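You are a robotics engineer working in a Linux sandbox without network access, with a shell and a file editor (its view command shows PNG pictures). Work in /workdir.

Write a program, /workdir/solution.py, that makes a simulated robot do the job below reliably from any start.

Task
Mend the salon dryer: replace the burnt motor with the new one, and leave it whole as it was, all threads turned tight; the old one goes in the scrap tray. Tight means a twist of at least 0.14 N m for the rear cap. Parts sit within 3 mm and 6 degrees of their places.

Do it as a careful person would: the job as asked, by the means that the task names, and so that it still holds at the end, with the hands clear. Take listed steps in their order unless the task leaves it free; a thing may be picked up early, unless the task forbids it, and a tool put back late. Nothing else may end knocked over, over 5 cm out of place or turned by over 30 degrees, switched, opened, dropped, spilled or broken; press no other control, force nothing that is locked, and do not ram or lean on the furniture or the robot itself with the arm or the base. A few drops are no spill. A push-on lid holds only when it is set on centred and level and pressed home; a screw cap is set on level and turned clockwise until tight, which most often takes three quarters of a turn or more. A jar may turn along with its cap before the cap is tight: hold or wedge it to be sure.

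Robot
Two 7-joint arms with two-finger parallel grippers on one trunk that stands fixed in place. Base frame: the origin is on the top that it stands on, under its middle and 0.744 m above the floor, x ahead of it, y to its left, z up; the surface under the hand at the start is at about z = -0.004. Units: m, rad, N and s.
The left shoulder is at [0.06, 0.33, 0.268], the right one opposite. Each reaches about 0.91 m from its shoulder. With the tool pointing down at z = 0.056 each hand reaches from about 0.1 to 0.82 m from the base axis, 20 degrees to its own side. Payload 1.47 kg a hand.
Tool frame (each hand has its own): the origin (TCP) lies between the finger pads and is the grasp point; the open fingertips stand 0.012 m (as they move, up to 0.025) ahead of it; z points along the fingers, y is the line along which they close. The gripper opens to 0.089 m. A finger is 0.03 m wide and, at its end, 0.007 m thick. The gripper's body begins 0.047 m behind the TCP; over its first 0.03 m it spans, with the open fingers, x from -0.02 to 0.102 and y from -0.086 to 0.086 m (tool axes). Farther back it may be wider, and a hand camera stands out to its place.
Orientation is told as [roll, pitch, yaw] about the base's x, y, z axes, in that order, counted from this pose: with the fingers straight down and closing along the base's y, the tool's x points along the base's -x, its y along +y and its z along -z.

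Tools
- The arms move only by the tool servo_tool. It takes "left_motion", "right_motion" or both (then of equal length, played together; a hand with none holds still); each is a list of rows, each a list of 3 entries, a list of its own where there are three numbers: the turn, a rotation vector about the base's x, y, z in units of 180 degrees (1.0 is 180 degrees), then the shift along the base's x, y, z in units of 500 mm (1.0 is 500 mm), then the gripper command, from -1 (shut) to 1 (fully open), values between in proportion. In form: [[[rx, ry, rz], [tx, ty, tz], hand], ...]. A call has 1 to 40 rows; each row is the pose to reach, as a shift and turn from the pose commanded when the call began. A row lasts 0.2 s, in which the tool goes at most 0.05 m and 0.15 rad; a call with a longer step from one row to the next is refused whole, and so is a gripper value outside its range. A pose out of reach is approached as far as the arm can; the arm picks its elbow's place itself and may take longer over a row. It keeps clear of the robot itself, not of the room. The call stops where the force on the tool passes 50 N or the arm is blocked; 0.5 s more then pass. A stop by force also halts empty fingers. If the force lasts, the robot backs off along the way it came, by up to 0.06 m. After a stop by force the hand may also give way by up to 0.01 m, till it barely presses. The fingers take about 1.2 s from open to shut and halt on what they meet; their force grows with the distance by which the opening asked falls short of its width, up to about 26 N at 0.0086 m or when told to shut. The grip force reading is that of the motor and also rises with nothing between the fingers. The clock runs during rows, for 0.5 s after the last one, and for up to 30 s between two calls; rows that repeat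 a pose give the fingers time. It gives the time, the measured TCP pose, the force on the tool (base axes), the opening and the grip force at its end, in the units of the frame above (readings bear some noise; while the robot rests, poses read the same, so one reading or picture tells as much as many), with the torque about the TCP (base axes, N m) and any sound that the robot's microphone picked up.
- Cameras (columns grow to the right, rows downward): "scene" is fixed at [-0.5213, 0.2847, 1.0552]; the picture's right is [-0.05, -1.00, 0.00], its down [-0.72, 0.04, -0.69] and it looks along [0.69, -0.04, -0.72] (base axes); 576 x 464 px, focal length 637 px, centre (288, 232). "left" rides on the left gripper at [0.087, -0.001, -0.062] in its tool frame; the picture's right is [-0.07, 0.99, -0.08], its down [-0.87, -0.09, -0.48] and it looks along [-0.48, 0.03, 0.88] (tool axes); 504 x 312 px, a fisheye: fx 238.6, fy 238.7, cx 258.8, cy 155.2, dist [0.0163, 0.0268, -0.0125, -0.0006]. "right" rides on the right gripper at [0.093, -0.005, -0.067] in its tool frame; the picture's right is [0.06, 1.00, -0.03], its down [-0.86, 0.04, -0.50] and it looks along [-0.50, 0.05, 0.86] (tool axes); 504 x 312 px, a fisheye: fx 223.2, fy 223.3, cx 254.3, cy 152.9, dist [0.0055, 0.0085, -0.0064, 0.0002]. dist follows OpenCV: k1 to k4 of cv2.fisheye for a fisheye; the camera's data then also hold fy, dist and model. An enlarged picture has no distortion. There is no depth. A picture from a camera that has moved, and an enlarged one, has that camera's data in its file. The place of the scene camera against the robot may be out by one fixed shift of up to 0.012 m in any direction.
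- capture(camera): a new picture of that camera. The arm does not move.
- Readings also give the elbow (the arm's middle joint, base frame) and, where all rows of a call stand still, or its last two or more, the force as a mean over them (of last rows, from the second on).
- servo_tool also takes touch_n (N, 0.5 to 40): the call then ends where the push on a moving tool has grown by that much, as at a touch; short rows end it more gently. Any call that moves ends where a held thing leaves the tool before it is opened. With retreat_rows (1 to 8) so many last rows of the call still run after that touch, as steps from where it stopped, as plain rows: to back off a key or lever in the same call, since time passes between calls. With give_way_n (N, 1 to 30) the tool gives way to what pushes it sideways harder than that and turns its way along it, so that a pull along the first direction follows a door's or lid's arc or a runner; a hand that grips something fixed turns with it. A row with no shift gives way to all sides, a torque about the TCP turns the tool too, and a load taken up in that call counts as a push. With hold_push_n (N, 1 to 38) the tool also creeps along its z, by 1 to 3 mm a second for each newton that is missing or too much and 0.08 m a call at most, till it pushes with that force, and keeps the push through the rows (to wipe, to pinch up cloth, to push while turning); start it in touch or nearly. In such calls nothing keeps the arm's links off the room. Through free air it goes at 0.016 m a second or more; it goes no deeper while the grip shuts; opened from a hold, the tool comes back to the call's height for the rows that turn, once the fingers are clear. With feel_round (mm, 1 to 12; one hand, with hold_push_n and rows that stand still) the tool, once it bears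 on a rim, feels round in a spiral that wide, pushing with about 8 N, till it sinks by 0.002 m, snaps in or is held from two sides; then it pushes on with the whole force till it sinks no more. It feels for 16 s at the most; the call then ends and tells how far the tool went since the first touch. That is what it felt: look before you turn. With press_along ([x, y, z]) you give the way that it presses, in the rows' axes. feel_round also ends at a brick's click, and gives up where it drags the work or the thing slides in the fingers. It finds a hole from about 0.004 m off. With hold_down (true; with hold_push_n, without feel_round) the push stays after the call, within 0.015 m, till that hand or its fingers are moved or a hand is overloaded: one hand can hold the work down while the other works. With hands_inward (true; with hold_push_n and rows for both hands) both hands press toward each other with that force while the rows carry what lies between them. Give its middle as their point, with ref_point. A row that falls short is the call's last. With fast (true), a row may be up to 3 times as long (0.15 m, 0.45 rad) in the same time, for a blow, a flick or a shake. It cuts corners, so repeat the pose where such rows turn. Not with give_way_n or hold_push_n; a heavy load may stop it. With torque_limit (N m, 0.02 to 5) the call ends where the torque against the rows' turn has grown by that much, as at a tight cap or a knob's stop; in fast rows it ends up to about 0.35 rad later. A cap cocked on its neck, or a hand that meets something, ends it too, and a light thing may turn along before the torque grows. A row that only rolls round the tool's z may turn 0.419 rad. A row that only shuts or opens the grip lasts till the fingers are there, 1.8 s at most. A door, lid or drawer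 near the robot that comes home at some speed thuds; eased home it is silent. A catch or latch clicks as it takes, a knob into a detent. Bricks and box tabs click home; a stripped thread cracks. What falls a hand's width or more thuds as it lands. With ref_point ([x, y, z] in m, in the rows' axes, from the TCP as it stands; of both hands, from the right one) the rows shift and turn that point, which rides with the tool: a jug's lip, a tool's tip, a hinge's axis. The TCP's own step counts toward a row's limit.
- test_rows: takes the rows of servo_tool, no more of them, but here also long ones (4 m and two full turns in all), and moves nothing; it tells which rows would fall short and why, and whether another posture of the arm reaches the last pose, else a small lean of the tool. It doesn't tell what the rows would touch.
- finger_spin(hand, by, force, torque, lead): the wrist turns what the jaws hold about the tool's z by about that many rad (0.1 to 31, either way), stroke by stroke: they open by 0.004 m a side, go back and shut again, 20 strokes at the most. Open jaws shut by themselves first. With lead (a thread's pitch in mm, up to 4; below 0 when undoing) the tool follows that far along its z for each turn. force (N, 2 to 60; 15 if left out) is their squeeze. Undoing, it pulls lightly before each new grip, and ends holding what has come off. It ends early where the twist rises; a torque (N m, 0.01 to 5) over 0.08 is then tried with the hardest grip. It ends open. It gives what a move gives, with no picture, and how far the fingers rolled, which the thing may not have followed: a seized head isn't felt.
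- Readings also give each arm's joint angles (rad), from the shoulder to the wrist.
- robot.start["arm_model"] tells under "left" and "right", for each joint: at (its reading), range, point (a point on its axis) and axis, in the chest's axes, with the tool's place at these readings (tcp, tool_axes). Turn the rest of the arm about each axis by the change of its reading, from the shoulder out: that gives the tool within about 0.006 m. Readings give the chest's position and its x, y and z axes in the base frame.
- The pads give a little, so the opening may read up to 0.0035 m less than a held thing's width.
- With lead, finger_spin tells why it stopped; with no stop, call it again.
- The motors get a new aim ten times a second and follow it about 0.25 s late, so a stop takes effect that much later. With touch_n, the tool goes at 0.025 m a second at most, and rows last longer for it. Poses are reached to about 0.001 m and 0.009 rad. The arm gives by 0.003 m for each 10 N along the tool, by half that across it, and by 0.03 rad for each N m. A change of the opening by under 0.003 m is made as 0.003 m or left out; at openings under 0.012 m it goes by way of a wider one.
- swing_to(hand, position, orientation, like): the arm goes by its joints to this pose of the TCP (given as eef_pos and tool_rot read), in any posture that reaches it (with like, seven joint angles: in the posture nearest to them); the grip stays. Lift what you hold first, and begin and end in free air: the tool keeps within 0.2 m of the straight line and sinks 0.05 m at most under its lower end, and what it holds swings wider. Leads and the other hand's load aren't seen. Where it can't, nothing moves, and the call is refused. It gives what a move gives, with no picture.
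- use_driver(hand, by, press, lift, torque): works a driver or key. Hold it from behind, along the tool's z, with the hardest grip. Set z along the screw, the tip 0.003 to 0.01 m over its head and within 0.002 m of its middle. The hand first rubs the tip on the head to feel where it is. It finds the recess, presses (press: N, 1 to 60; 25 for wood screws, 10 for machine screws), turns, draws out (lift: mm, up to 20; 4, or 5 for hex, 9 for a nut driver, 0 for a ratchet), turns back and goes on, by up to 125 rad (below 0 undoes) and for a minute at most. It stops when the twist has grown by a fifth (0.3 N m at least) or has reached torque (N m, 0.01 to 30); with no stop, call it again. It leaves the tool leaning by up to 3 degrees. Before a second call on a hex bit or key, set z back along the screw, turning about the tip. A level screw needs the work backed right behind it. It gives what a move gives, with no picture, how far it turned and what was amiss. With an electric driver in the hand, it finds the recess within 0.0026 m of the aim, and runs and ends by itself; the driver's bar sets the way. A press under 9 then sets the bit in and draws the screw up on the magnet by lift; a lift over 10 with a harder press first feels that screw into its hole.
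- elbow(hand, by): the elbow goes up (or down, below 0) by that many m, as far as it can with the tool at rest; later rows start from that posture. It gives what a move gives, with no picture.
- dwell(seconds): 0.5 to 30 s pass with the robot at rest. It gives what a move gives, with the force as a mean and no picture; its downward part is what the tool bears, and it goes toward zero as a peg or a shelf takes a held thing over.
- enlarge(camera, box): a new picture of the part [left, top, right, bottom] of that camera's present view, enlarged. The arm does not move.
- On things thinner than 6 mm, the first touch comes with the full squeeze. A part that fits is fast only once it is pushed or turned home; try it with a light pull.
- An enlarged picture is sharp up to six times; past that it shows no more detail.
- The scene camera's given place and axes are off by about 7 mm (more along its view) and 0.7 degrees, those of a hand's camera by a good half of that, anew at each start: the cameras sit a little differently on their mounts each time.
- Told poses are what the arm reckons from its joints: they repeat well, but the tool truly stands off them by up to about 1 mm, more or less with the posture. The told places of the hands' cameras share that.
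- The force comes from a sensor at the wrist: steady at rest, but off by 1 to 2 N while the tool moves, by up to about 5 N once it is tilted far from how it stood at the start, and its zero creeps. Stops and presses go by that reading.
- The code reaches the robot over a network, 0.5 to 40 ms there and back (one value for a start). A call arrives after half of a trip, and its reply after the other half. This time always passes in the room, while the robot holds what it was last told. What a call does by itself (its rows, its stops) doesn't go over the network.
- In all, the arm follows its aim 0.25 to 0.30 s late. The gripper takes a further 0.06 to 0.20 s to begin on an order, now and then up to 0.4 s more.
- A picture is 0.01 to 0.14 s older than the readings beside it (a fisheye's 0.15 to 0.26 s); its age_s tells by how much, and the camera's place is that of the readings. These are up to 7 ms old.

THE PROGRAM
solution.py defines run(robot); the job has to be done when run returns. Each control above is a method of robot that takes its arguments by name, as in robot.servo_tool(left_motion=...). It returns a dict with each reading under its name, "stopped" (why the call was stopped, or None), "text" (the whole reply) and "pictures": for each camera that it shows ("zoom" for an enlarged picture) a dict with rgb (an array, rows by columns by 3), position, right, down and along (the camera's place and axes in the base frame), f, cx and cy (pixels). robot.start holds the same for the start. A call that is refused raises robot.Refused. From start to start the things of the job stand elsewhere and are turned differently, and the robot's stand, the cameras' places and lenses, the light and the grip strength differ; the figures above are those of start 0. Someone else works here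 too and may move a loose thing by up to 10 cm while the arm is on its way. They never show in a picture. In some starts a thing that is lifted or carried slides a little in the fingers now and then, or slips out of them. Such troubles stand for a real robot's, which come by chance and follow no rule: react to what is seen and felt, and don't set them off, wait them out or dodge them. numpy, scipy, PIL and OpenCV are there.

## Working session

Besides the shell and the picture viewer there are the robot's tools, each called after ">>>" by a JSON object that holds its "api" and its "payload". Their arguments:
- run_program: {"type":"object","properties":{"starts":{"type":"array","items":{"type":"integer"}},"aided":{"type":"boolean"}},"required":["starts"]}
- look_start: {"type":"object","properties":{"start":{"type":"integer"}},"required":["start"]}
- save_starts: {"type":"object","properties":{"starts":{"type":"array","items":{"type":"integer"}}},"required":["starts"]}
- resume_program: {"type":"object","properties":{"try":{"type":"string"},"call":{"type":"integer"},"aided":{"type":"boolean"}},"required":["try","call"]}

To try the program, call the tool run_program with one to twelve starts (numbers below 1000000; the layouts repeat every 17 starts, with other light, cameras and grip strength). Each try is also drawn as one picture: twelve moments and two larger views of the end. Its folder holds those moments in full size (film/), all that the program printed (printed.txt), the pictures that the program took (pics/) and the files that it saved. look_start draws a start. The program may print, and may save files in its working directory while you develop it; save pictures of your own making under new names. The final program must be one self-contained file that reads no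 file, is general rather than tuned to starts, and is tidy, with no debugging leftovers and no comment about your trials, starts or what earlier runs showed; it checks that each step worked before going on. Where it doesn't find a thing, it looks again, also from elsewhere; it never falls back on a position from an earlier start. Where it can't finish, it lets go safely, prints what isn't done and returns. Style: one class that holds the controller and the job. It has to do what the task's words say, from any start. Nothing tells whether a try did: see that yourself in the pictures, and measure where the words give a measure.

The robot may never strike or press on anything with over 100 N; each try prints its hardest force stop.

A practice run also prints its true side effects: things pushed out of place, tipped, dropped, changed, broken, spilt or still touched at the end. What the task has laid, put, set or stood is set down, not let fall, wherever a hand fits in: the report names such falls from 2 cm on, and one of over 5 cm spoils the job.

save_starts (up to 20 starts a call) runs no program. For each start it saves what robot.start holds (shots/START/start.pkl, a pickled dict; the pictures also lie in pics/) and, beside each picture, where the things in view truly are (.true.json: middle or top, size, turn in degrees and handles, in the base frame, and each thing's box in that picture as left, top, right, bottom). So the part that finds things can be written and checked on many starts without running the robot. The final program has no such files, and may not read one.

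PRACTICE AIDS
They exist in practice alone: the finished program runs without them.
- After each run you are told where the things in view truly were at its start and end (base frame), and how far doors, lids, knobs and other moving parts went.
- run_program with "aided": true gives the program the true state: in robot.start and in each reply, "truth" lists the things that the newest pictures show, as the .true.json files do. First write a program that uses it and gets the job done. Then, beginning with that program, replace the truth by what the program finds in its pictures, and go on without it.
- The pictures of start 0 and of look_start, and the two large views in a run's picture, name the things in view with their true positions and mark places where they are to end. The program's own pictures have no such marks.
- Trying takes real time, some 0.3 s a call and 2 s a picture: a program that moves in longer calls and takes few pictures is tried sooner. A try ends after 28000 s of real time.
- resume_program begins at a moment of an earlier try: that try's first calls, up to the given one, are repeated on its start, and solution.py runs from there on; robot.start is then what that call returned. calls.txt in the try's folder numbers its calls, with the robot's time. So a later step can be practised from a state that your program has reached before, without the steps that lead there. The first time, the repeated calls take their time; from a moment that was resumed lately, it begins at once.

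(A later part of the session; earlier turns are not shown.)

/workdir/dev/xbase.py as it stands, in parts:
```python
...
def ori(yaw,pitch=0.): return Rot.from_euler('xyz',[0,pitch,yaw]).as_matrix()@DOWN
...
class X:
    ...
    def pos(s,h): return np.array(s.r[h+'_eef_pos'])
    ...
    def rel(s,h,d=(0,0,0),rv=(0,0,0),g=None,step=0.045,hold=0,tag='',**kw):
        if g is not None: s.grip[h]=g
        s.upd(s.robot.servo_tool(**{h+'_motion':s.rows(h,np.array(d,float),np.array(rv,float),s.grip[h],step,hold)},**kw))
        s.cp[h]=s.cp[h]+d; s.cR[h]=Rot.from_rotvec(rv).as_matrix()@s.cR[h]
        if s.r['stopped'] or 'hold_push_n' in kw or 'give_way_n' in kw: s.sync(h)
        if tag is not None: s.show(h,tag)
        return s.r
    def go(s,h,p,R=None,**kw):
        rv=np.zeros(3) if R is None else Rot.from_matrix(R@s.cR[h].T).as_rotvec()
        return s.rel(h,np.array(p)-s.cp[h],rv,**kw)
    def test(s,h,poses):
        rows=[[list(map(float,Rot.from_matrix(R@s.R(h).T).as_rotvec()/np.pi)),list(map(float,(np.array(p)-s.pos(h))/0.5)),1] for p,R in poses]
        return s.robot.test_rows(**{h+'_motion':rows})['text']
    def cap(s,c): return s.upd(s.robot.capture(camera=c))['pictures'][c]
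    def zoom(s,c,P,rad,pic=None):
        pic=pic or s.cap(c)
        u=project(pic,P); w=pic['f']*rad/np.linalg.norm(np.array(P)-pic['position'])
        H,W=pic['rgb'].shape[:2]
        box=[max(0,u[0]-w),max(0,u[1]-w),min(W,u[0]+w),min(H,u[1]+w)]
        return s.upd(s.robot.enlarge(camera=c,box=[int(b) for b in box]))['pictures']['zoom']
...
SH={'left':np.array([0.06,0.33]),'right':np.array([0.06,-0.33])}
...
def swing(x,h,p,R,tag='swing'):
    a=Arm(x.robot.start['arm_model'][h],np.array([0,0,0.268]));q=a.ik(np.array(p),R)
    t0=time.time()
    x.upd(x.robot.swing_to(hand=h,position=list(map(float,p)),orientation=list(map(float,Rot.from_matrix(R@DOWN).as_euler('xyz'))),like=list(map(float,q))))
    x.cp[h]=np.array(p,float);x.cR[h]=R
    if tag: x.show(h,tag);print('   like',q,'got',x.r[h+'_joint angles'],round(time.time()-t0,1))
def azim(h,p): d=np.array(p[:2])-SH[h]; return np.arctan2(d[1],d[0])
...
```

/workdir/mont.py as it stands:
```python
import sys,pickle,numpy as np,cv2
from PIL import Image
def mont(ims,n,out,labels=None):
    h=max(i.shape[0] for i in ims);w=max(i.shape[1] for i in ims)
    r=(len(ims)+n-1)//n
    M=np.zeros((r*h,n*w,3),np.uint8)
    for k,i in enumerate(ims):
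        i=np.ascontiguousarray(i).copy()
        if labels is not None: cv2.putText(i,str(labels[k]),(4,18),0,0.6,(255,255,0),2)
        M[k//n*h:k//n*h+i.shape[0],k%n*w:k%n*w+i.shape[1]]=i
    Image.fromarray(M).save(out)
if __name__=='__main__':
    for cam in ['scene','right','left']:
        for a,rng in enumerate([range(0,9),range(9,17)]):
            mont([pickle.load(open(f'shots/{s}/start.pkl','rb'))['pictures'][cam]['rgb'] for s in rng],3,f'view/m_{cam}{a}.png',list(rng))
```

```bash
cd /workdir; cat $(ls -d runs/*|tail -1)/printed.txt | sed 's/  */ /g; s/: the force on the tool changed.*/ TOUCH/; s/\[0.0[45]5, 0.0[45]5, 0.0[0-9]*\]//' | cut -c1-200
```

```text
at [ 2.7 0.5 156.1] [-0.2, -0.1, -1.5] [0.02, -0.03, -0.01] []
 in [ 2.5 0.3 145.6] [-1.2, -0.2, -0.6] [-0.06, 0.07, -0.02] []
at [ 1.7 -0.2 155.9] [0.0, 0.2, -1.2] [-0.04, 0.0, 0.0] []
 in [ 1.4 0. 145.9] [-0.1, 0.5, -0.6] [-0.01, -0.02, -0.02] []
at [ 1.4 0.1 155.7] [-0.1, -0.1, -1.5] [0.02, -0.01, -0.01] []
 in [ 0.7 -0.1 146. ] [0.5, 0.2, -0.6] [0.04, -0.04, 0.0] []
at [ -3.2 0. 155.6] [0.3, -0.3, -1.4] [0.04, 0.04, -0.01] []
 in [ -3.5 0. 150.8] [-0.3, -0.2, 0.0] [0.09, 0.03, -0.01]  TOUCH
at [ -2. 0. 155.5] [-0.3, -0.4, -1.5] [0.05, -0.05, 0.0] []
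 in [ -1.7 0.4 146.2] [1.1, 0.9, -0.2] [0.12, -0.12, -0.02] []
at [ -1.5 -0.3 156.2] [-0.6, -0.2, -1.4] [0.03, -0.08, -0.01] []
 in [ -1.2 0. 146. ] [0.5, 0.0, -0.5] [0.03, 0.05, -0.01] []
at [ 0.4 2.3 156.3] [-0.6, -0.3, -1.0] [0.04, -0.09, 0.0] []
 in [ 0.7 1.8 145.8] [-0.4, -0.7, -0.3] [-0.01, -0.04, 0.0] []
at [ 0. 1.8 156. ] [0.0, 0.0, -1.2] [0.0, 0.0, -0.01] []
 in [ 0.3 1.3 146.3] [0.0, -0.4, -0.3] [0.03, -0.02, -0.01] []
at [ 0.2 -2.1 156.6] [-0.5, -0.1, -1.5] [0.01, -0.07, -0.01] []
 in [ 0.8 -2.5 150.8] [-0.5, -0.1, -0.4] [0.03, -0.06, -0.01]  TOUCH
at [ -0.6 -1.1 155.6] [-0.1, 0.0, -1.2] [0.0, -0.01, -0.01] []
 in [ -0.5 -0.7 145.9] [0.5, 0.6, 0.1] [0.04, -0.03, 0.0] []
at [ -1. 0.7 155.9] [-0.6, 0.0, -1.3] [-0.01, -0.09, -0.01] []
 in [ -0.4 0.5 146.5] [0.0, 0.0, -0.5] [-0.02, -0.04, -0.01] []
home [ -0.2 0.3 123.8] [0.2, -0.4, 0.6] [0.01, -0.02, -0.03] ) TOUCH
 TRUE new motor [0.356, 0.145, 0.093] [0.04, 0.04, 0.043] 156.0 0 [0.072, 0.115]
 TRUE salon dryer [0.308, 0.085, 0.048] [0.214, 0.061, 0.101] -128.0 0 [-0.003, 0.099]
push [ 0.4 0.1 123.5] [-3.5, 3.3, 12.9] [0.18, 0.13, -0.08] []
 TRUE new motor [0.356, 0.145, 0.093] [0.04, 0.04, 0.043] 156.0 0 [0.072, 0.115]
open [ 0. 0.2 123.6] [-0.4, 0.1, -0.4] [-0.03, -0.06, -0.01] []
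 TRUE new motor [0.356, 0.145, 0.093] [0.04, 0.04, 0.043] 156.0 0 [0.072, 0.115]
 TRUE salon dryer [0.309, 0.084, 0.048] [0.214, 0.061, 0.101] -128.0 0 [-0.003, 0.099]
 TRUE lint filter [0.357, 0.146, 0.13]  -159.0 0 [0.12, 0.14]
at [ 4.1 0.3 143.3] [-0.4, -0.2, -0.8] [0.03, -0.06, 0.0] []
 in [ 4.5 -0.2 138.6] [-0.3, 0.4, 0.1] [-0.05, -0.03, -0.01]  TOUCH
 TRUE lint filter [0.361, 0.145, 0.124]  -159.0 0 [0.113, 0.134]
at [ 1.8 0.3 142.5] [-0.4, 0.0, -0.8] [0.0, -0.07, 0.0] []
 in [ 2.7 0.3 138.3] [-0.3, 0.0, -0.4] [-0.01, -0.05, -0.01]  TOUCH
 TRUE lint filter [0.359, 0.146, 0.123]  -159.0 1 [0.113, 0.134]
at [ 1.4 -0.7 143.5] [0.0, 0.4, -0.8] [-0.06, 0.0, -0.02] []
 in [ 1.7 -0.6 136.7] [-0.7, -0.3, -0.5] [0.04, -0.04, -0.01]  TOUCH
 TRUE lint filter [0.359, 0.145, 0.122]  -159.0 2 [0.111, 0.133]
at [ 0.9 0.4 142.8] [-0.3, -0.2, -0.6] [0.03, -0.04, 0.0] []
 in [ 1.2 0.2 124.6] [-0.7, -1.3, -0.4] [0.03, -0.03, -0.01]  TOUCH
 TRUE lint filter [0.358, 0.146, 0.11]  -159.0 2 [0.099, 0.121]
at [ -3. 0.4 143.5] [0.6, 0.1, -0.4] [0.04, -0.08, 0.0] []
 in [ -3.1 -0.4 124.1] [1.1, 0.3, 0.7] [0.07, -0.1, -0.02]  TOUCH
 TRUE lint filter [0.354, 0.145, 0.109]  -159.0 2 [0.099, 0.12]
at [ -2.4 0.5 142.8] [-0.7, -0.3, -2.0] [-0.01, -0.03, 0.0] []
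 in [ -1.7 0.3 124.1] [0.3, -1.2, 0.7] [-0.02, -0.02, 0.0]  TOUCH
 TRUE lint filter [0.355, 0.146, 0.109]  -159.0 1 [0.099, 0.12]
at [ -1.5 0.4 143.2] [-0.4, 0.7, -0.4] [0.05, -0.07, -0.01] []
 in [ -0.7 0.1 124.3] [-0.3, -1.4, 0.8] [-0.01, -0.13, 0.0]  TOUCH
 TRUE lint filter [0.356, 0.146, 0.109]  -159.0 0 [0.099, 0.12]
at [ -0.8 0.5 142.9] [-0.8, -0.4, -2.7] [0.02, -0.05, -0.01] []
 in [ -0.6 -0.5 123.9] [0.1, -0.5, 0.6] [0.0, -0.06, -0.01]  TOUCH
 TRUE lint filter [0.356, 0.145, 0.109]  -159.0 0 [0.099, 0.12]
open [ -0.5 -0.5 123.9] [-0.2, 0.0, -0.3] [0.0, -0.03, -0.01] []
 TRUE lint filter [0.356, 0.145, 0.109]  -159.0 0 [0.099, 0.12]
 TRUE salon dryer [0.309, 0.085, 0.048] [0.214, 0.061, 0.101] -128.0 0 [-0.003, 0.099]
 in [ 0.1 -0.4 123.7] [-0.7, 0.2, -0.4] [0.08, -0.21, 0.0] ) TOUCH
 TRUE rear cap [0.356, 0.145, 0.112]  -94.0 0 [0.095, 0.13]
push [ 0.1 -0.6 123.7] [-1.0, 1.1, 3.8] [0.16, -0.13, -0.02] []
 TRUE rear cap [0.356, 0.145, 0.112]  -94.0 0 [0.095, 0.13]
turn [ 0.3 -0.7 123.2] [-2.5, 0.8, 4.1] [0.1, -0.06, 0.02] []
 TRUE rear cap [0.357, 0.145, 0.112]  -163.0 0 [0.094, 0.129]
turn [ 0.4 -0.3 122.6] [-2.1, 0.5, 4.4] [0.12, 0.01, 0.03] []
 TRUE rear cap [0.357, 0.144, 0.111]  128.0 0 [0.094, 0.129]
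turn [ 0.4 0. 122.1] [-0.3, 0.2, 2.1] [0.12, 0.02, 0.01] []
 TRUE rear cap [0.356, 0.144, 0.111]  60.0 0 [0.093, 0.128]
turn [ 0.6 0. 121.6] [0.0, 0.5, 4.3] [0.14, -0.09, 0.01] []
 TRUE rear cap [0.356, 0.145, 0.11]  -9.0 0 [0.093, 0.128]
turn [ 0.7 -0.2 120.3] [-0.9, 1.1, 5.1] [0.11, 0.04, 0.01] []
 TRUE rear cap [0.356, 0.144, 0.11]  -78.0 0 [0.092, 0.127]
turn [ 0.5 -0.6 119.8] [-0.1, 0.1, 3.2] [0.16, -0.08, 0.02] []
 TRUE rear cap [0.356, 0.145, 0.109]  -147.0 0 [0.091, 0.127]
turn [ 0. -0.6 119.1] [0.0, -1.4, 2.5] [0.05, -0.06, 0.01] []
 TRUE rear cap [0.356, 0.145, 0.108]  144.0 0 [0.091, 0.126]
turn [ 0. -0.6 118.6] [-1.7, 0.5, 4.4] [0.1, 0.0, 0.02] []
 TRUE rear cap [0.357, 0.145, 0.108]  76.0 0 [0.09, 0.125]
turn [ 0.1 0.2 116.3] [-1.1, 0.9, -0.2] [0.0, 0.05, -0.16] : the torque grew by the amount asked; the commanded pose is n []
 TRUE rear cap [0.356, 0.144, 0.108]  29.0 0 [0.09, 0.125]
tight [ 0.2 0. 116.2] [1.4, 0.1, -1.3] [0.01, -0.06, 0.16] []
 26.0 -129.0 -2.063
tight [ 0.3 0. 116.1] [0.1, -0.3, -0.7] [0.01, -0.04, 0.17] []
 23.0 -129.0 -2.115
tight [ 0.3 0. 116.1] [0.2, 0.0, -1.1] [-0.03, -0.01, 0.17] []
 21.0 -129.0 -2.162
tight [ 0.4 -0.1 116.1] [-0.1, -0.5, -0.9] [0.03, -0.04, 0.22] []
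 18.0 -129.0 -2.211
tight [ 0.4 -0.1 116.1] [0.1, -0.2, -0.9] [-0.02, -0.01, 0.23] []
 15.0 -129.0 -2.262
tight [ 0.4 -0.1 116.1] [-0.5, -0.7, -1.2] [0.05, -0.08, 0.24] []
 12.0 -129.0 -2.311
tight [ 1.5 0.6 116.1] [1.9, 1.5, -0.9] [0.0, -0.03, 0.53] []
 12.0 -129.0 -2.351
tight [ 0.5 -0.6 116.3] [-1.0, -1.0, -0.5] [-0.02, 0.0, 0.4] []
 12.0 -129.0 -2.409
tight [ 1.4 0. 116.3] [1.5, 1.6, -0.6] [0.06, -0.02, 0.38] []
 12.0 -129.0 -2.454
tight [ 1. -0.1 116.4] [2.3, -1.2, -0.8] [0.04, -0.06, 0.79] []
 12.0 -129.0 -2.492
tight [ 1.2 0. 116.3] [2.8, -0.5, -1.0] [0.01, -0.05, 0.91] []
 12.0 -129.0 -2.542
tight [ 0.9 -0.4 116.3] [0.4, -0.7, -0.9] [-0.05, -0.04, 0.79] []
 12.0 -129.0 -2.595
tight [ 1.9 0.2 116.3] [2.3, 1.0, -0.9] [0.01, -0.05, 0.7] []
 12.0 -129.0 -2.648
tight [ 0.7 -0.7 116.5] [0.0, -0.6, -0.8] [-0.05, -0.06, 0.52] []
 12.0 -129.0 -2.7
 
```

```bash
cd /workdir/dev; cat > x2.py <<'E'
def run(robot):
    x=X(robot);h='left';D=[]
    def rec(tag,hand,pic): D.append(dict(tag=tag,hand=hand,pic=pic,p=x.pos(hand),R=x.R(hand),T=dict(x.T)))
    try:
        x.rel('right',(0,0,0.45-x.pos('right')[2]),tag=None)
        swing(x,'right',[0.195,-0.157,0.55],ori(0.2),tag=None)
        x.rel(h,(0,0,0.42-x.pos(h)[2]),tag=None)
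        rec('park','right',x.cap('right'))
        for az in (0.3,-0.35,-1.0):
            swing(x,h,[*(SH[h]+0.32*np.array([np.cos(az),np.sin(az)])),0.42],ori(az+np.pi,0.3),tag=None)
            p=x.cap(h);rec('survey',h,p)
            for n in ('rear cap','new motor'):
                t=x.T[n]
                try: rec('far '+n,h,x.zoom(h,[*t['centre'][:2],t['foot_top_z'][1]],0.06,p))
                except Exception as e: print(e)
        t=x.T['rear cap'];c=np.array([*t['centre'][:2],t['foot_top_z'][1]])
        for psi,dz in ((np.pi,0.17),(np.pi-2.1,0.05),(np.pi,0.05),(np.pi+2.1,0.05)):
            swing(x,h,c+[0,0,dz],ori(azim(h,c)+psi),tag=None);robot.dwell(seconds=0.5)
            p=x.cap(h);rec('wide',h,p);rec('cap',h,x.zoom(h,c,0.045,p))
        x.rel(h,g=-1,tag=None);x.rel(h,(0,0,-0.04),touch_n=3,step=0.002,tag='touch');print(c)
        x.rel(h,(0,0,0.08),g=0.6,tag=None)
        t=x.T['new motor'];c=np.array([*t['centre'][:2],t['foot_top_z'][1]])
        r=np.linalg.norm(c[:2]-SH[h])
        for psi in ([np.pi] if r<0.19 else [5.9,4.7,np.pi] if r>0.3 else [np.pi,4.7]):
            R=ori(azim(h,c)+psi,-0.35 if r<0.19 else 0)
            try: swing(x,h,c-R[:,2]*0.17,R,tag=None)
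            except robot.Refused as e: print(psi,e);continue
            t=x.test(h,[(c+[0,0,0.005],R)]);print(psi,t)
            if 'every' in t:
                x.go(h,c-R[:,2]*0.06,tag=None,hold=2);p=x.cap(h);rec('wide',h,p);rec('motor',h,x.zoom(h,c,0.045,p));break
    finally:
        pickle.dump(D,open('data.pkl','wb'))
E
cat xbase.py x2.py > ../solution.py
```

```text
(no output)
```

>>> {"api": "run_program", "payload": {"starts": [0,1,2,3,4,5,6,7,8], "aided": true}}

```text
start 0: the program ran to its end; ended at 36 s after 40 calls; force stops 0; side effects: none; picture: runs/015_start0/film.png
truly, at the start (base frame, m): new motor middle [0.321, 0.059, 0.018], turned -73.0 degrees; lint filter middle [0.247, 0.111, 0.117], turned -133.0 degrees; rear cap middle [0.247, 0.111, 0.116], turned -46.0 degrees; scrap top [0.235, 0.308, 0.0], turned -78.0 degrees; leaflet middle [0.495, 0.006, 0.139], turned -134.0 degrees; salon dryer middle [0.192, 0.053, 0.054], turned -133.0 degrees; scrap tray middle [0.235, 0.308, 0.009], turned -78.0 degrees
truly, at the end (base frame, m): new motor middle [0.321, 0.059, 0.018], turned -73.0 degrees; lint filter middle [0.247, 0.111, 0.117], turned -133.0 degrees; rear cap middle [0.247, 0.111, 0.116], turned -46.0 degrees; scrap top [0.235, 0.308, 0.0], turned -78.0 degrees; salon dryer middle [0.192, 0.053, 0.054], turned -133.0 degrees; leaflet middle [0.495, 0.006, 0.139], turned -134.0 degrees; scrap tray middle [0.235, 0.308, 0.009], turned -78.0 degrees
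touch t 31.1 p [0.2473, 0.1106, 0.1588] err [0. 0. 0.] rot [0.002, 0.0, -1.908] F [0.0, -0.1, 0.5] T [0.0, 0.03, 0.0] gap 0.0 19.8 ['TOUCH']
[0.247 0.111 0.135]
5.9 every row is in reach

start 1: the program ran to its end; ended at 38 s after 40 calls; force stops 0; side effects: none; picture: runs/015_start1/film.png
truly, at the start (base frame, m): new motor middle [0.107, 0.205, 0.018], turned 12.0 degrees; lint filter middle [0.313, 0.25, 0.113], turned -86.0 degrees; rear cap middle [0.313, 0.25, 0.112], turned 6.0 degrees; scrap top [0.192, 0.321, 0.001], turned -82.0 degrees; leaflet middle [0.551, 0.165, 0.13], turned -97.0 degrees; salon dryer middle [0.318, 0.174, 0.052], turned -86.0 degrees; scrap tray middle [0.192, 0.321, 0.008], turned -82.0 degrees
truly, at the end (base frame, m): new motor middle [0.107, 0.205, 0.018], turned 12.0 degrees; rear cap middle [0.313, 0.25, 0.112], turned 6.0 degrees; scrap top [0.192, 0.321, 0.001], turned -82.0 degrees; scrap tray middle [0.192, 0.321, 0.008], turned -82.0 degrees; salon dryer middle [0.318, 0.174, 0.052], turned -86.0 degrees; leaflet middle [0.551, 0.165, 0.13], turned -97.0 degrees
touch t 31.6 p [0.3132, 0.2501, 0.1537] err [0. 0. 0.] rot [0.002, -0.002, -1.349] F [0.2, -0.4, 0.7] T [0.08, 0.04, 0.0] gap 0.0 20.8 ['TOUCH']
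[0.313 0.25  0.129]
3.141592653589793 every row is in reach

start 2: the program ran to its end; ended at 40 s after 40 calls; force stops 0; side effects: none; picture: runs/015_start2/film.png
truly, at the start (base frame, m): new motor middle [0.233, 0.208, 0.02], turned -109.0 degrees; lint filter middle [0.322, 0.18, 0.12], turned -94.0 degrees; rear cap middle [0.322, 0.18, 0.118], turned -94.0 degrees; scrap top [0.24, 0.345, 0.001], turned -43.0 degrees; salon dryer middle [0.317, 0.099, 0.055], turned -94.0 degrees; leaflet middle [0.56, 0.102, 0.133], turned -102.0 degrees; scrap tray middle [0.24, 0.345, 0.011], turned -43.0 degrees
truly, at the end (base frame, m): new motor middle [0.233, 0.208, 0.02], turned -109.0 degrees; lint filter middle [0.322, 0.18, 0.12], turned -94.0 degrees; rear cap middle [0.322, 0.18, 0.118], turned -94.0 degrees; scrap top [0.24, 0.345, 0.001], turned -43.0 degrees; salon dryer middle [0.317, 0.099, 0.055], turned -94.0 degrees; scrap tray middle [0.24, 0.345, 0.011], turned -43.0 degrees; leaflet middle [0.56, 0.102, 0.133], turned -102.0 degrees
touch t 33.7 p [0.3224, 0.1799, 0.1607] err [0. 0. 0.] rot [0.003, 0.001, -1.562] F [-0.7, -0.1, 0.3] T [0.0, -0.07, 0.01] gap 0.0 21.9 ['TOUCH']
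[0.322 0.18  0.137]
3.141592653589793 every row is in reach

start 3: the program ran to its end; ended at 38 s after 40 calls; force stops 0; side effects: none; picture: runs/015_start3/film.png
truly, at the start (base frame, m): new motor middle [0.226, 0.195, 0.014], turned 29.0 degrees; lint filter middle [0.356, 0.145, 0.109], turned -128.0 degrees; rear cap middle [0.356, 0.145, 0.108], turned -10.0 degrees; scrap top [0.274, 0.311, -0.003], turned -120.0 degrees; leaflet middle [0.514, -0.002, 0.131], turned -139.0 degrees; salon dryer middle [0.309, 0.085, 0.048], turned -128.0 degrees; scrap tray middle [0.274, 0.311, 0.005], turned -120.0 degrees
truly, at the end (base frame, m): new motor middle [0.226, 0.195, 0.014], turned 29.0 degrees; lint filter middle [0.356, 0.145, 0.109], turned -128.0 degrees; rear cap middle [0.356, 0.145, 0.108], turned -10.0 degrees; scrap top [0.274, 0.311, -0.003], turned -120.0 degrees; salon dryer middle [0.309, 0.085, 0.048], turned -128.0 degrees; scrap tray middle [0.274, 0.311, 0.005], turned -120.0 degrees; leaflet middle [0.514, -0.002, 0.131], turned -139.0 degrees
touch t 32.0 p [0.3558, 0.1445, 0.1499] err [0. 0. 0.] rot [0.002, 0.002, -1.602] F [-0.3, 0.2, 0.4] T [0.01, -0.04, 0.01] gap 0.0 17.7 ['TOUCH']
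[0.356 0.145 0.126]
3.141592653589793 every row is in reach

start 4: the program ran to its end; ended at 39 s after 40 calls; force stops 0; side effects: none; picture: runs/015_start4/film.png
truly, at the start (base frame, m): new motor middle [0.186, 0.085, 0.014], turned 172.0 degrees; lint filter middle [0.347, 0.214, 0.111], turned -90.0 degrees; rear cap middle [0.347, 0.214, 0.11], turned 43.0 degrees; scrap top [0.241, 0.384, -0.005], turned -119.0 degrees; salon dryer middle [0.347, 0.135, 0.048], turned -90.0 degrees; leaflet middle [0.601, 0.088, 0.13], turned -94.0 degrees; scrap tray middle [0.241, 0.384, 0.003], turned -119.0 degrees
truly, at the end (base frame, m): new motor middle [0.186, 0.085, 0.014], turned 172.0 degrees; rear cap middle [0.347, 0.214, 0.11], turned 43.0 degrees; salon dryer middle [0.347, 0.135, 0.048], turned -90.0 degrees; scrap tray middle [0.241, 0.384, 0.003], turned -119.0 degrees; leaflet middle [0.601, 0.088, 0.13], turned -94.0 degrees
touch t 32.3 p [0.3473, 0.2141, 0.153] err [0. 0. 0.] rot [0.002, 0.0, -1.428] F [0.1, 0.3, 0.6] T [-0.03, 0.03, -0.01] gap 0.0 20.8 ['TOUCH']
[0.347 0.214 0.128]
3.141592653589793 every row is in reach

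start 5: the program ran to its end; ended at 38 s after 40 calls; force stops 0; side effects: none; picture: runs/015_start5/film.png
truly, at the start (base frame, m): new motor middle [0.076, 0.135, 0.017], turned -68.0 degrees; lint filter middle [0.292, 0.141, 0.117], turned -130.0 degrees; rear cap middle [0.292, 0.141, 0.116], turned -12.0 degrees; scrap top [0.272, 0.315, -0.001], turned -123.0 degrees; leaflet middle [0.474, 0.039, 0.133], turned -143.0 degrees; salon dryer middle [0.24, 0.08, 0.053], turned -130.0 degrees; scrap tray middle [0.272, 0.315, 0.008], turned -123.0 degrees
truly, at the end (base frame, m): new motor middle [0.076, 0.135, 0.017], turned -68.0 degrees; rear cap middle [0.292, 0.141, 0.116], turned -13.0 degrees; scrap top [0.272, 0.315, -0.001], turned -123.0 degrees; salon dryer middle [0.24, 0.08, 0.053], turned -131.0 degrees; scrap tray middle [0.272, 0.315, 0.008], turned -123.0 degrees; leaflet middle [0.474, 0.039, 0.133], turned -143.0 degrees
touch t 32.1 p [0.292, 0.1406, 0.1584] err [0. 0. 0.] rot [0.0, 0.0, -1.728] F [-0.1, 0.2, 0.5] T [-0.03, 0.04, 0.0] gap 0.0 21.9 ['TOUCH']
[0.292 0.141 0.134]
3.141592653589793 every row is in reach

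start 6: the program ran to its end; ended at 36 s after 40 calls; force stops 0; side effects: none; picture: runs/015_start6/film.png
truly, at the start (base frame, m): new motor middle [0.036, 0.107, 0.012], turned 162.0 degrees; lint filter middle [0.323, 0.16, 0.107], turned -129.0 degrees; rear cap middle [0.323, 0.16, 0.106], turned -129.0 degrees; scrap top [0.267, 0.302, -0.005], turned -119.0 degrees; salon dryer middle [0.275, 0.101, 0.046], turned -129.0 degrees; leaflet middle [0.454, -0.052, 0.128], turned -109.0 degrees; scrap tray middle [0.267, 0.302, 0.004], turned -119.0 degrees
truly, at the end (base frame, m): new motor middle [0.036, 0.107, 0.012], turned 162.0 degrees; rear cap middle [0.323, 0.16, 0.106], turned -129.0 degrees; scrap top [0.267, 0.302, -0.005], turned -119.0 degrees; salon dryer middle [0.275, 0.101, 0.046], turned -129.0 degrees; scrap tray middle [0.267, 0.302, 0.004], turned -119.0 degrees; leaflet middle [0.454, -0.052, 0.128], turned -109.0 degrees
touch t 30.2 p [0.3232, 0.1602, 0.1468] err [0. 0. 0.] rot [0.0, 0.002, -1.618] F [-0.1, 0.1, 0.5] T [0.02, 0.01, 0.0] gap 0.0 22.2 ['TOUCH']
[0.323 0.16  0.123]
3.141592653589793 every row is in reach

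start 7: the program ran to its end; ended at 35 s after 40 calls; force stops 0; side effects: none; picture: runs/015_start7/film.png
truly, at the start (base frame, m): new motor middle [0.327, 0.182, 0.016], turned 70.0 degrees; lint filter middle [0.291, 0.073, 0.117], turned -132.0 degrees; rear cap middle [0.291, 0.073, 0.116], turned 36.0 degrees; scrap top [0.442, 0.25, -0.002], turned -133.0 degrees; leaflet middle [0.507, -0.036, 0.13], turned -139.0 degrees; scrap tray middle [0.442, 0.25, 0.006], turned -133.0 degrees; salon dryer middle [0.237, 0.013, 0.052], turned -132.0 degrees
truly, at the end (base frame, m): new motor middle [0.327, 0.182, 0.016], turned 70.0 degrees; lint filter middle [0.291, 0.073, 0.117], turned -132.0 degrees; rear cap middle [0.291, 0.073, 0.116], turned 36.0 degrees; scrap top [0.442, 0.25, -0.002], turned -133.0 degrees; scrap tray middle [0.442, 0.25, 0.006], turned -133.0 degrees; salon dryer middle [0.237, 0.013, 0.052], turned -132.0 degrees; leaflet middle [0.507, -0.036, 0.13], turned -139.0 degrees
touch t 30.8 p [0.2915, 0.0727, 0.1587] err [0. 0. 0.] rot [0.0, 0.0, -1.881] F [0.0, -0.4, 0.6] T [0.02, 0.02, -0.02] gap 0.0 17.5 ['TOUCH']
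[0.291 0.073 0.135]
5.9 every row is in reach

start 8: the program ran to its end; ended at 39 s after 40 calls; force stops 0; side effects: none; picture: runs/015_start8/film.png
truly, at the start (base frame, m): new motor middle [0.197, 0.164, 0.017], turned -65.0 degrees; lint filter middle [0.314, 0.082, 0.111], turned -133.0 degrees; rear cap middle [0.314, 0.082, 0.11], turned -133.0 degrees; scrap top [0.389, 0.249, 0.0], turned -116.0 degrees; leaflet middle [0.541, -0.043, 0.133], turned -124.0 degrees; salon dryer middle [0.262, 0.027, 0.051], turned -133.0 degrees; scrap tray middle [0.389, 0.249, 0.009], turned -116.0 degrees
truly, at the end (base frame, m): new motor middle [0.197, 0.164, 0.017], turned -65.0 degrees; lint filter middle [0.314, 0.082, 0.111], turned -133.0 degrees; rear cap middle [0.314, 0.082, 0.11], turned -133.0 degrees; scrap top [0.389, 0.249, 0.0], turned -116.0 degrees; salon dryer middle [0.262, 0.027, 0.051], turned -133.0 degrees; scrap tray middle [0.389, 0.249, 0.009], turned -116.0 degrees; leaflet middle [0.541, -0.043, 0.133], turned -124.0 degrees
touch t 32.4 p [0.3139, 0.082, 0.1515] err [0. 0. 0.] rot [-0.002, 0.002, -1.813] F [0.1, 0.2, 0.7] T [0.01, 0.03, 0.0] gap 0.0 16.9 ['TOUCH']
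[0.314 0.082 0.127]
3.141592653589793 every row is in reach
```

>>> {"api": "run_program", "payload": {"starts": [9,10,11,12,13,14,15,16], "aided": true}}

```text
start 9: the program ran to its end; ended at 36 s after 40 calls; force stops 0; side effects: none; picture: runs/016_start9/film.png
truly, at the start (base frame, m): new motor middle [0.115, -0.006, 0.019], turned -85.0 degrees; lint filter middle [0.313, 0.145, 0.12], turned -96.0 degrees; rear cap middle [0.313, 0.145, 0.118], turned -96.0 degrees; scrap top [0.295, 0.278, 0.001], turned -126.0 degrees; salon dryer middle [0.304, 0.064, 0.055], turned -96.0 degrees; leaflet middle [0.574, 0.199, 0.126], turned -113.0 degrees; scrap tray middle [0.295, 0.278, 0.009], turned -126.0 degrees
truly, at the end (base frame, m): new motor middle [0.115, -0.006, 0.019], turned -85.0 degrees; rear cap middle [0.313, 0.145, 0.118], turned -96.0 degrees; scrap top [0.295, 0.278, 0.001], turned -126.0 degrees; salon dryer middle [0.304, 0.065, 0.055], turned -96.0 degrees; scrap tray middle [0.295, 0.278, 0.009], turned -126.0 degrees
touch t 32.0 p [0.3139, 0.1448, 0.1609] err [0. 0. 0.] rot [0.0, -0.002, -1.674] F [-0.2, 0.0, 0.5] T [-0.03, 0.0, 0.0] gap 0.0 22.1 ['TOUCH']
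[0.313 0.145 0.137]
5.9 every row is in reach

start 10: the program ran to its end; ended at 37 s after 40 calls; force stops 0; side effects: none; picture: runs/016_start10/film.png
truly, at the start (base frame, m): new motor middle [0.218, 0.034, 0.013], turned 138.0 degrees; lint filter middle [0.336, 0.213, 0.111], turned -86.0 degrees; rear cap middle [0.336, 0.213, 0.11], turned 54.0 degrees; scrap top [0.266, 0.431, -0.005], turned -87.0 degrees; salon dryer middle [0.342, 0.134, 0.048], turned -86.0 degrees; leaflet middle [0.557, 0.277, 0.134], turned -97.0 degrees; scrap tray middle [0.266, 0.431, 0.004], turned -87.0 degrees
truly, at the end (base frame, m): new motor middle [0.218, 0.034, 0.013], turned 138.0 degrees; rear cap middle [0.336, 0.213, 0.11], turned 54.0 degrees; scrap top [0.266, 0.431, -0.005], turned -87.0 degrees; salon dryer middle [0.341, 0.134, 0.048], turned -86.0 degrees; scrap tray middle [0.266, 0.431, 0.004], turned -87.0 degrees; leaflet middle [0.557, 0.277, 0.134], turned -97.0 degrees
touch t 32.4 p [0.3362, 0.2129, 0.1533] err [0. 0. 0.] rot [0.002, 0.0, -1.443] F [0.1, 0.1, 0.2] T [-0.01, 0.02, 0.0] gap 0.0 22.1 ['TOUCH']
[0.336 0.213 0.129]
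5.9 every row is in reach

start 11: the program ran to its end; ended at 37 s after 40 calls; force stops 0; side effects: none; picture: runs/016_start11/film.png
truly, at the start (base frame, m): new motor middle [0.383, 0.164, 0.021], turned -89.0 degrees; lint filter middle [0.323, 0.078, 0.121], turned -141.0 degrees; rear cap middle [0.323, 0.078, 0.121], turned 27.0 degrees; scrap top [0.335, 0.241, 0.002], turned -141.0 degrees; leaflet middle [0.571, -0.074, 0.142], turned -140.0 degrees; salon dryer middle [0.26, 0.027, 0.056], turned -141.0 degrees; scrap tray middle [0.335, 0.241, 0.011], turned -141.0 degrees
truly, at the end (base frame, m): new motor middle [0.383, 0.164, 0.021], turned -89.0 degrees; rear cap middle [0.323, 0.078, 0.121], turned 26.0 degrees; scrap top [0.335, 0.241, 0.002], turned -141.0 degrees; scrap tray middle [0.335, 0.241, 0.011], turned -141.0 degrees; salon dryer middle [0.26, 0.027, 0.056], turned -142.0 degrees; leaflet middle [0.571, -0.074, 0.142], turned -140.0 degrees
touch t 32.1 p [0.3231, 0.0774, 0.1631] err [0. 0. 0.] rot [-0.002, 0.0, -1.806] F [0.1, 0.0, 0.3] T [0.01, 0.05, 0.01] gap 0.0 21.9 ['TOUCH']
[0.323 0.078 0.139]
5.9 every row is in reach

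start 12: the program ran to its end; ended at 39 s after 40 calls; force stops 0; side effects: none; picture: runs/016_start12/film.png
truly, at the start (base frame, m): new motor middle [0.277, 0.29, 0.017], turned -131.0 degrees; lint filter middle [0.364, 0.139, 0.111], turned -130.0 degrees; rear cap middle [0.364, 0.139, 0.109], turned -130.0 degrees; scrap top [0.476, 0.294, 0.0], turned -130.0 degrees; leaflet middle [0.553, -0.046, 0.137], turned -131.0 degrees; salon dryer middle [0.315, 0.081, 0.05], turned -130.0 degrees; scrap tray middle [0.476, 0.294, 0.008], turned -130.0 degrees
truly, at the end (base frame, m): new motor middle [0.277, 0.29, 0.017], turned -131.0 degrees; rear cap middle [0.364, 0.139, 0.109], turned -130.0 degrees; scrap top [0.476, 0.294, 0.0], turned -130.0 degrees; salon dryer middle [0.315, 0.081, 0.05], turned -130.0 degrees; scrap tray middle [0.476, 0.294, 0.008], turned -130.0 degrees; leaflet middle [0.553, -0.046, 0.137], turned -131.0 degrees
touch t 33.1 p [0.3646, 0.1386, 0.1507] err [0. 0. 0.] rot [-0.002, -0.004, -1.6] F [-0.1, 0.4, 0.9] T [-0.01, 0.02, 0.01] gap 0.0 21.7 ['TOUCH']
[0.364 0.139 0.126]
3.141592653589793 every row is in reach

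start 13: the program ran to its end; ended at 33 s after 36 calls; force stops 0; side effects: none; picture: runs/016_start13/film.png
truly, at the start (base frame, m): new motor middle [0.015, 0.188, 0.014], turned 25.0 degrees; lint filter middle [0.324, 0.128, 0.108], turned -136.0 degrees; rear cap middle [0.324, 0.128, 0.108], turned 32.0 degrees; scrap top [0.378, 0.291, -0.003], turned -133.0 degrees; leaflet middle [0.465, 0.025, 0.123], turned -140.0 degrees; salon dryer middle [0.27, 0.075, 0.048], turned -136.0 degrees; scrap tray middle [0.378, 0.291, 0.006], turned -133.0 degrees
truly, at the end (base frame, m): new motor middle [0.015, 0.188, 0.014], turned 25.0 degrees; lint filter middle [0.324, 0.128, 0.108], turned -136.0 degrees; rear cap middle [0.324, 0.128, 0.108], turned 32.0 degrees; scrap top [0.378, 0.291, -0.003], turned -133.0 degrees; salon dryer middle [0.27, 0.075, 0.048], turned -136.0 degrees; leaflet middle [0.465, 0.025, 0.123], turned -140.0 degrees; scrap tray middle [0.378, 0.291, 0.006], turned -133.0 degrees
touch t 31.4 p [0.3241, 0.1277, 0.1495] err [0. 0. 0.] rot [0.002, -0.002, -1.698] F [0.1, 0.3, 0.2] T [-0.02, 0.03, 0.0] gap 0.0 22.1 ['TOUCH']
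[0.324 0.128 0.125]
3.141592653589793 it found no way there; nothing moved

start 14: the program ran to its end; ended at 37 s after 40 calls; force stops 0; side effects: none; picture: runs/016_start14/film.png
truly, at the start (base frame, m): new motor middle [0.353, -0.027, 0.018], turned 27.0 degrees; lint filter middle [0.248, 0.055, 0.113], turned -135.0 degrees; rear cap middle [0.248, 0.055, 0.112], turned 21.0 degrees; scrap top [0.314, 0.257, 0.001], turned -168.0 degrees; leaflet middle [0.457, -0.119, 0.121], turned -133.0 degrees; scrap tray middle [0.314, 0.257, 0.01], turned -168.0 degrees; salon dryer middle [0.194, 0.001, 0.052], turned -135.0 degrees
truly, at the end (base frame, m): new motor middle [0.353, -0.027, 0.018], turned 27.0 degrees; lint filter middle [0.248, 0.055, 0.113], turned -135.0 degrees; rear cap middle [0.248, 0.055, 0.112], turned 21.0 degrees; scrap top [0.314, 0.257, 0.001], turned -168.0 degrees; leaflet middle [0.457, -0.119, 0.121], turned -133.0 degrees; salon dryer middle [0.194, 0.001, 0.052], turned -135.0 degrees; scrap tray middle [0.314, 0.257, 0.01], turned -168.0 degrees
touch t 31.9 p [0.2481, 0.0547, 0.1545] err [0. 0. 0.] rot [0.0, -0.004, -2.014] F [0.0, -0.3, 0.5] T [0.03, 0.02, 0.01] gap 0.0 19.3 ['TOUCH']
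[0.248 0.055 0.13 ]
5.9 every row is in reach

start 15: the program ran to its end; ended at 37 s after 40 calls; force stops 0; side effects: none; picture: runs/016_start15/film.png
truly, at the start (base frame, m): new motor middle [0.104, 0.1, 0.016], turned 33.0 degrees; lint filter middle [0.325, 0.114, 0.11], turned -139.0 degrees; rear cap middle [0.325, 0.114, 0.109], turned -11.0 degrees; scrap top [0.345, 0.294, -0.001], turned -83.0 degrees; salon dryer middle [0.268, 0.065, 0.05], turned -139.0 degrees; leaflet middle [0.476, -0.095, 0.123], turned -145.0 degrees; scrap tray middle [0.345, 0.294, 0.008], turned -83.0 degrees
truly, at the end (base frame, m): new motor middle [0.104, 0.1, 0.016], turned 33.0 degrees; rear cap middle [0.325, 0.114, 0.109], turned -11.0 degrees; scrap top [0.345, 0.294, -0.001], turned -83.0 degrees; salon dryer middle [0.268, 0.065, 0.05], turned -139.0 degrees; scrap tray middle [0.345, 0.294, 0.008], turned -83.0 degrees; leaflet middle [0.476, -0.095, 0.123], turned -145.0 degrees
touch t 31.1 p [0.3252, 0.1139, 0.1506] err [0. 0. 0.] rot [0.002, 0.0, -1.728] F [-0.2, -0.2, 0.8] T [0.04, 0.01, 0.0] gap 0.0 21.9 ['TOUCH']
[0.325 0.114 0.127]
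3.141592653589793 every row is in reach

start 16: the program ran to its end; ended at 32 s after 36 calls; force stops 0; side effects: none; picture: runs/016_start16/film.png
truly, at the start (base frame, m): new motor middle [0.012, 0.199, 0.021], turned -126.0 degrees; lint filter middle [0.234, 0.199, 0.119], turned -88.0 degrees; rear cap middle [0.234, 0.199, 0.119], turned 88.0 degrees; scrap top [0.275, 0.366, 0.002], turned -84.0 degrees; leaflet middle [0.533, 0.109, 0.126], turned -91.0 degrees; salon dryer middle [0.237, 0.12, 0.056], turned -88.0 degrees; scrap tray middle [0.275, 0.366, 0.011], turned -84.0 degrees
truly, at the end (base frame, m): new motor middle [0.012, 0.199, 0.021], turned -126.0 degrees; lint filter middle [0.234, 0.199, 0.119], turned -88.0 degrees; rear cap middle [0.234, 0.199, 0.119], turned 88.0 degrees; scrap top [0.275, 0.366, 0.002], turned -84.0 degrees; salon dryer middle [0.237, 0.12, 0.056], turned -88.0 degrees; scrap tray middle [0.275, 0.366, 0.011], turned -84.0 degrees; leaflet middle [0.533, 0.109, 0.126], turned -91.0 degrees
touch t 30.8 p [0.2342, 0.1996, 0.1616] err [0. 0. 0.] rot [0.002, 0.004, -1.687] F [-0.1, 0.1, 0.6] T [-0.03, -0.01, 0.0] gap 0.0 19.0 ['TOUCH']
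[0.234 0.199 0.137]
3.141592653589793 it found no way there; nothing moved
```

```bash
cd /workdir; mkdir -p data; for s in $(seq 0 16); do cp runs/01[56]_start$s/data.pkl data/a$s.pkl 2>/dev/null || find runs/01[56]_start$s -name data.pkl; done; python3 - <<'E'
from mont import *
ims=[];L=[]
for s in range(17):
    D=pickle.load(open(f'data/a{s}.pkl','rb'))
    S=[d for d in D if d['tag']=='survey']
    ims.append(S[1+s%2]['pic']['rgb']);L.append(s)
ims+=[D[0]['pic']['rgb'],S[0]['pic']['rgb'],S[2]['pic']['rgb']];L+=['p','a','c']
mont(ims,4,'view/a.png',L)
E
```

```text
(no output)
```

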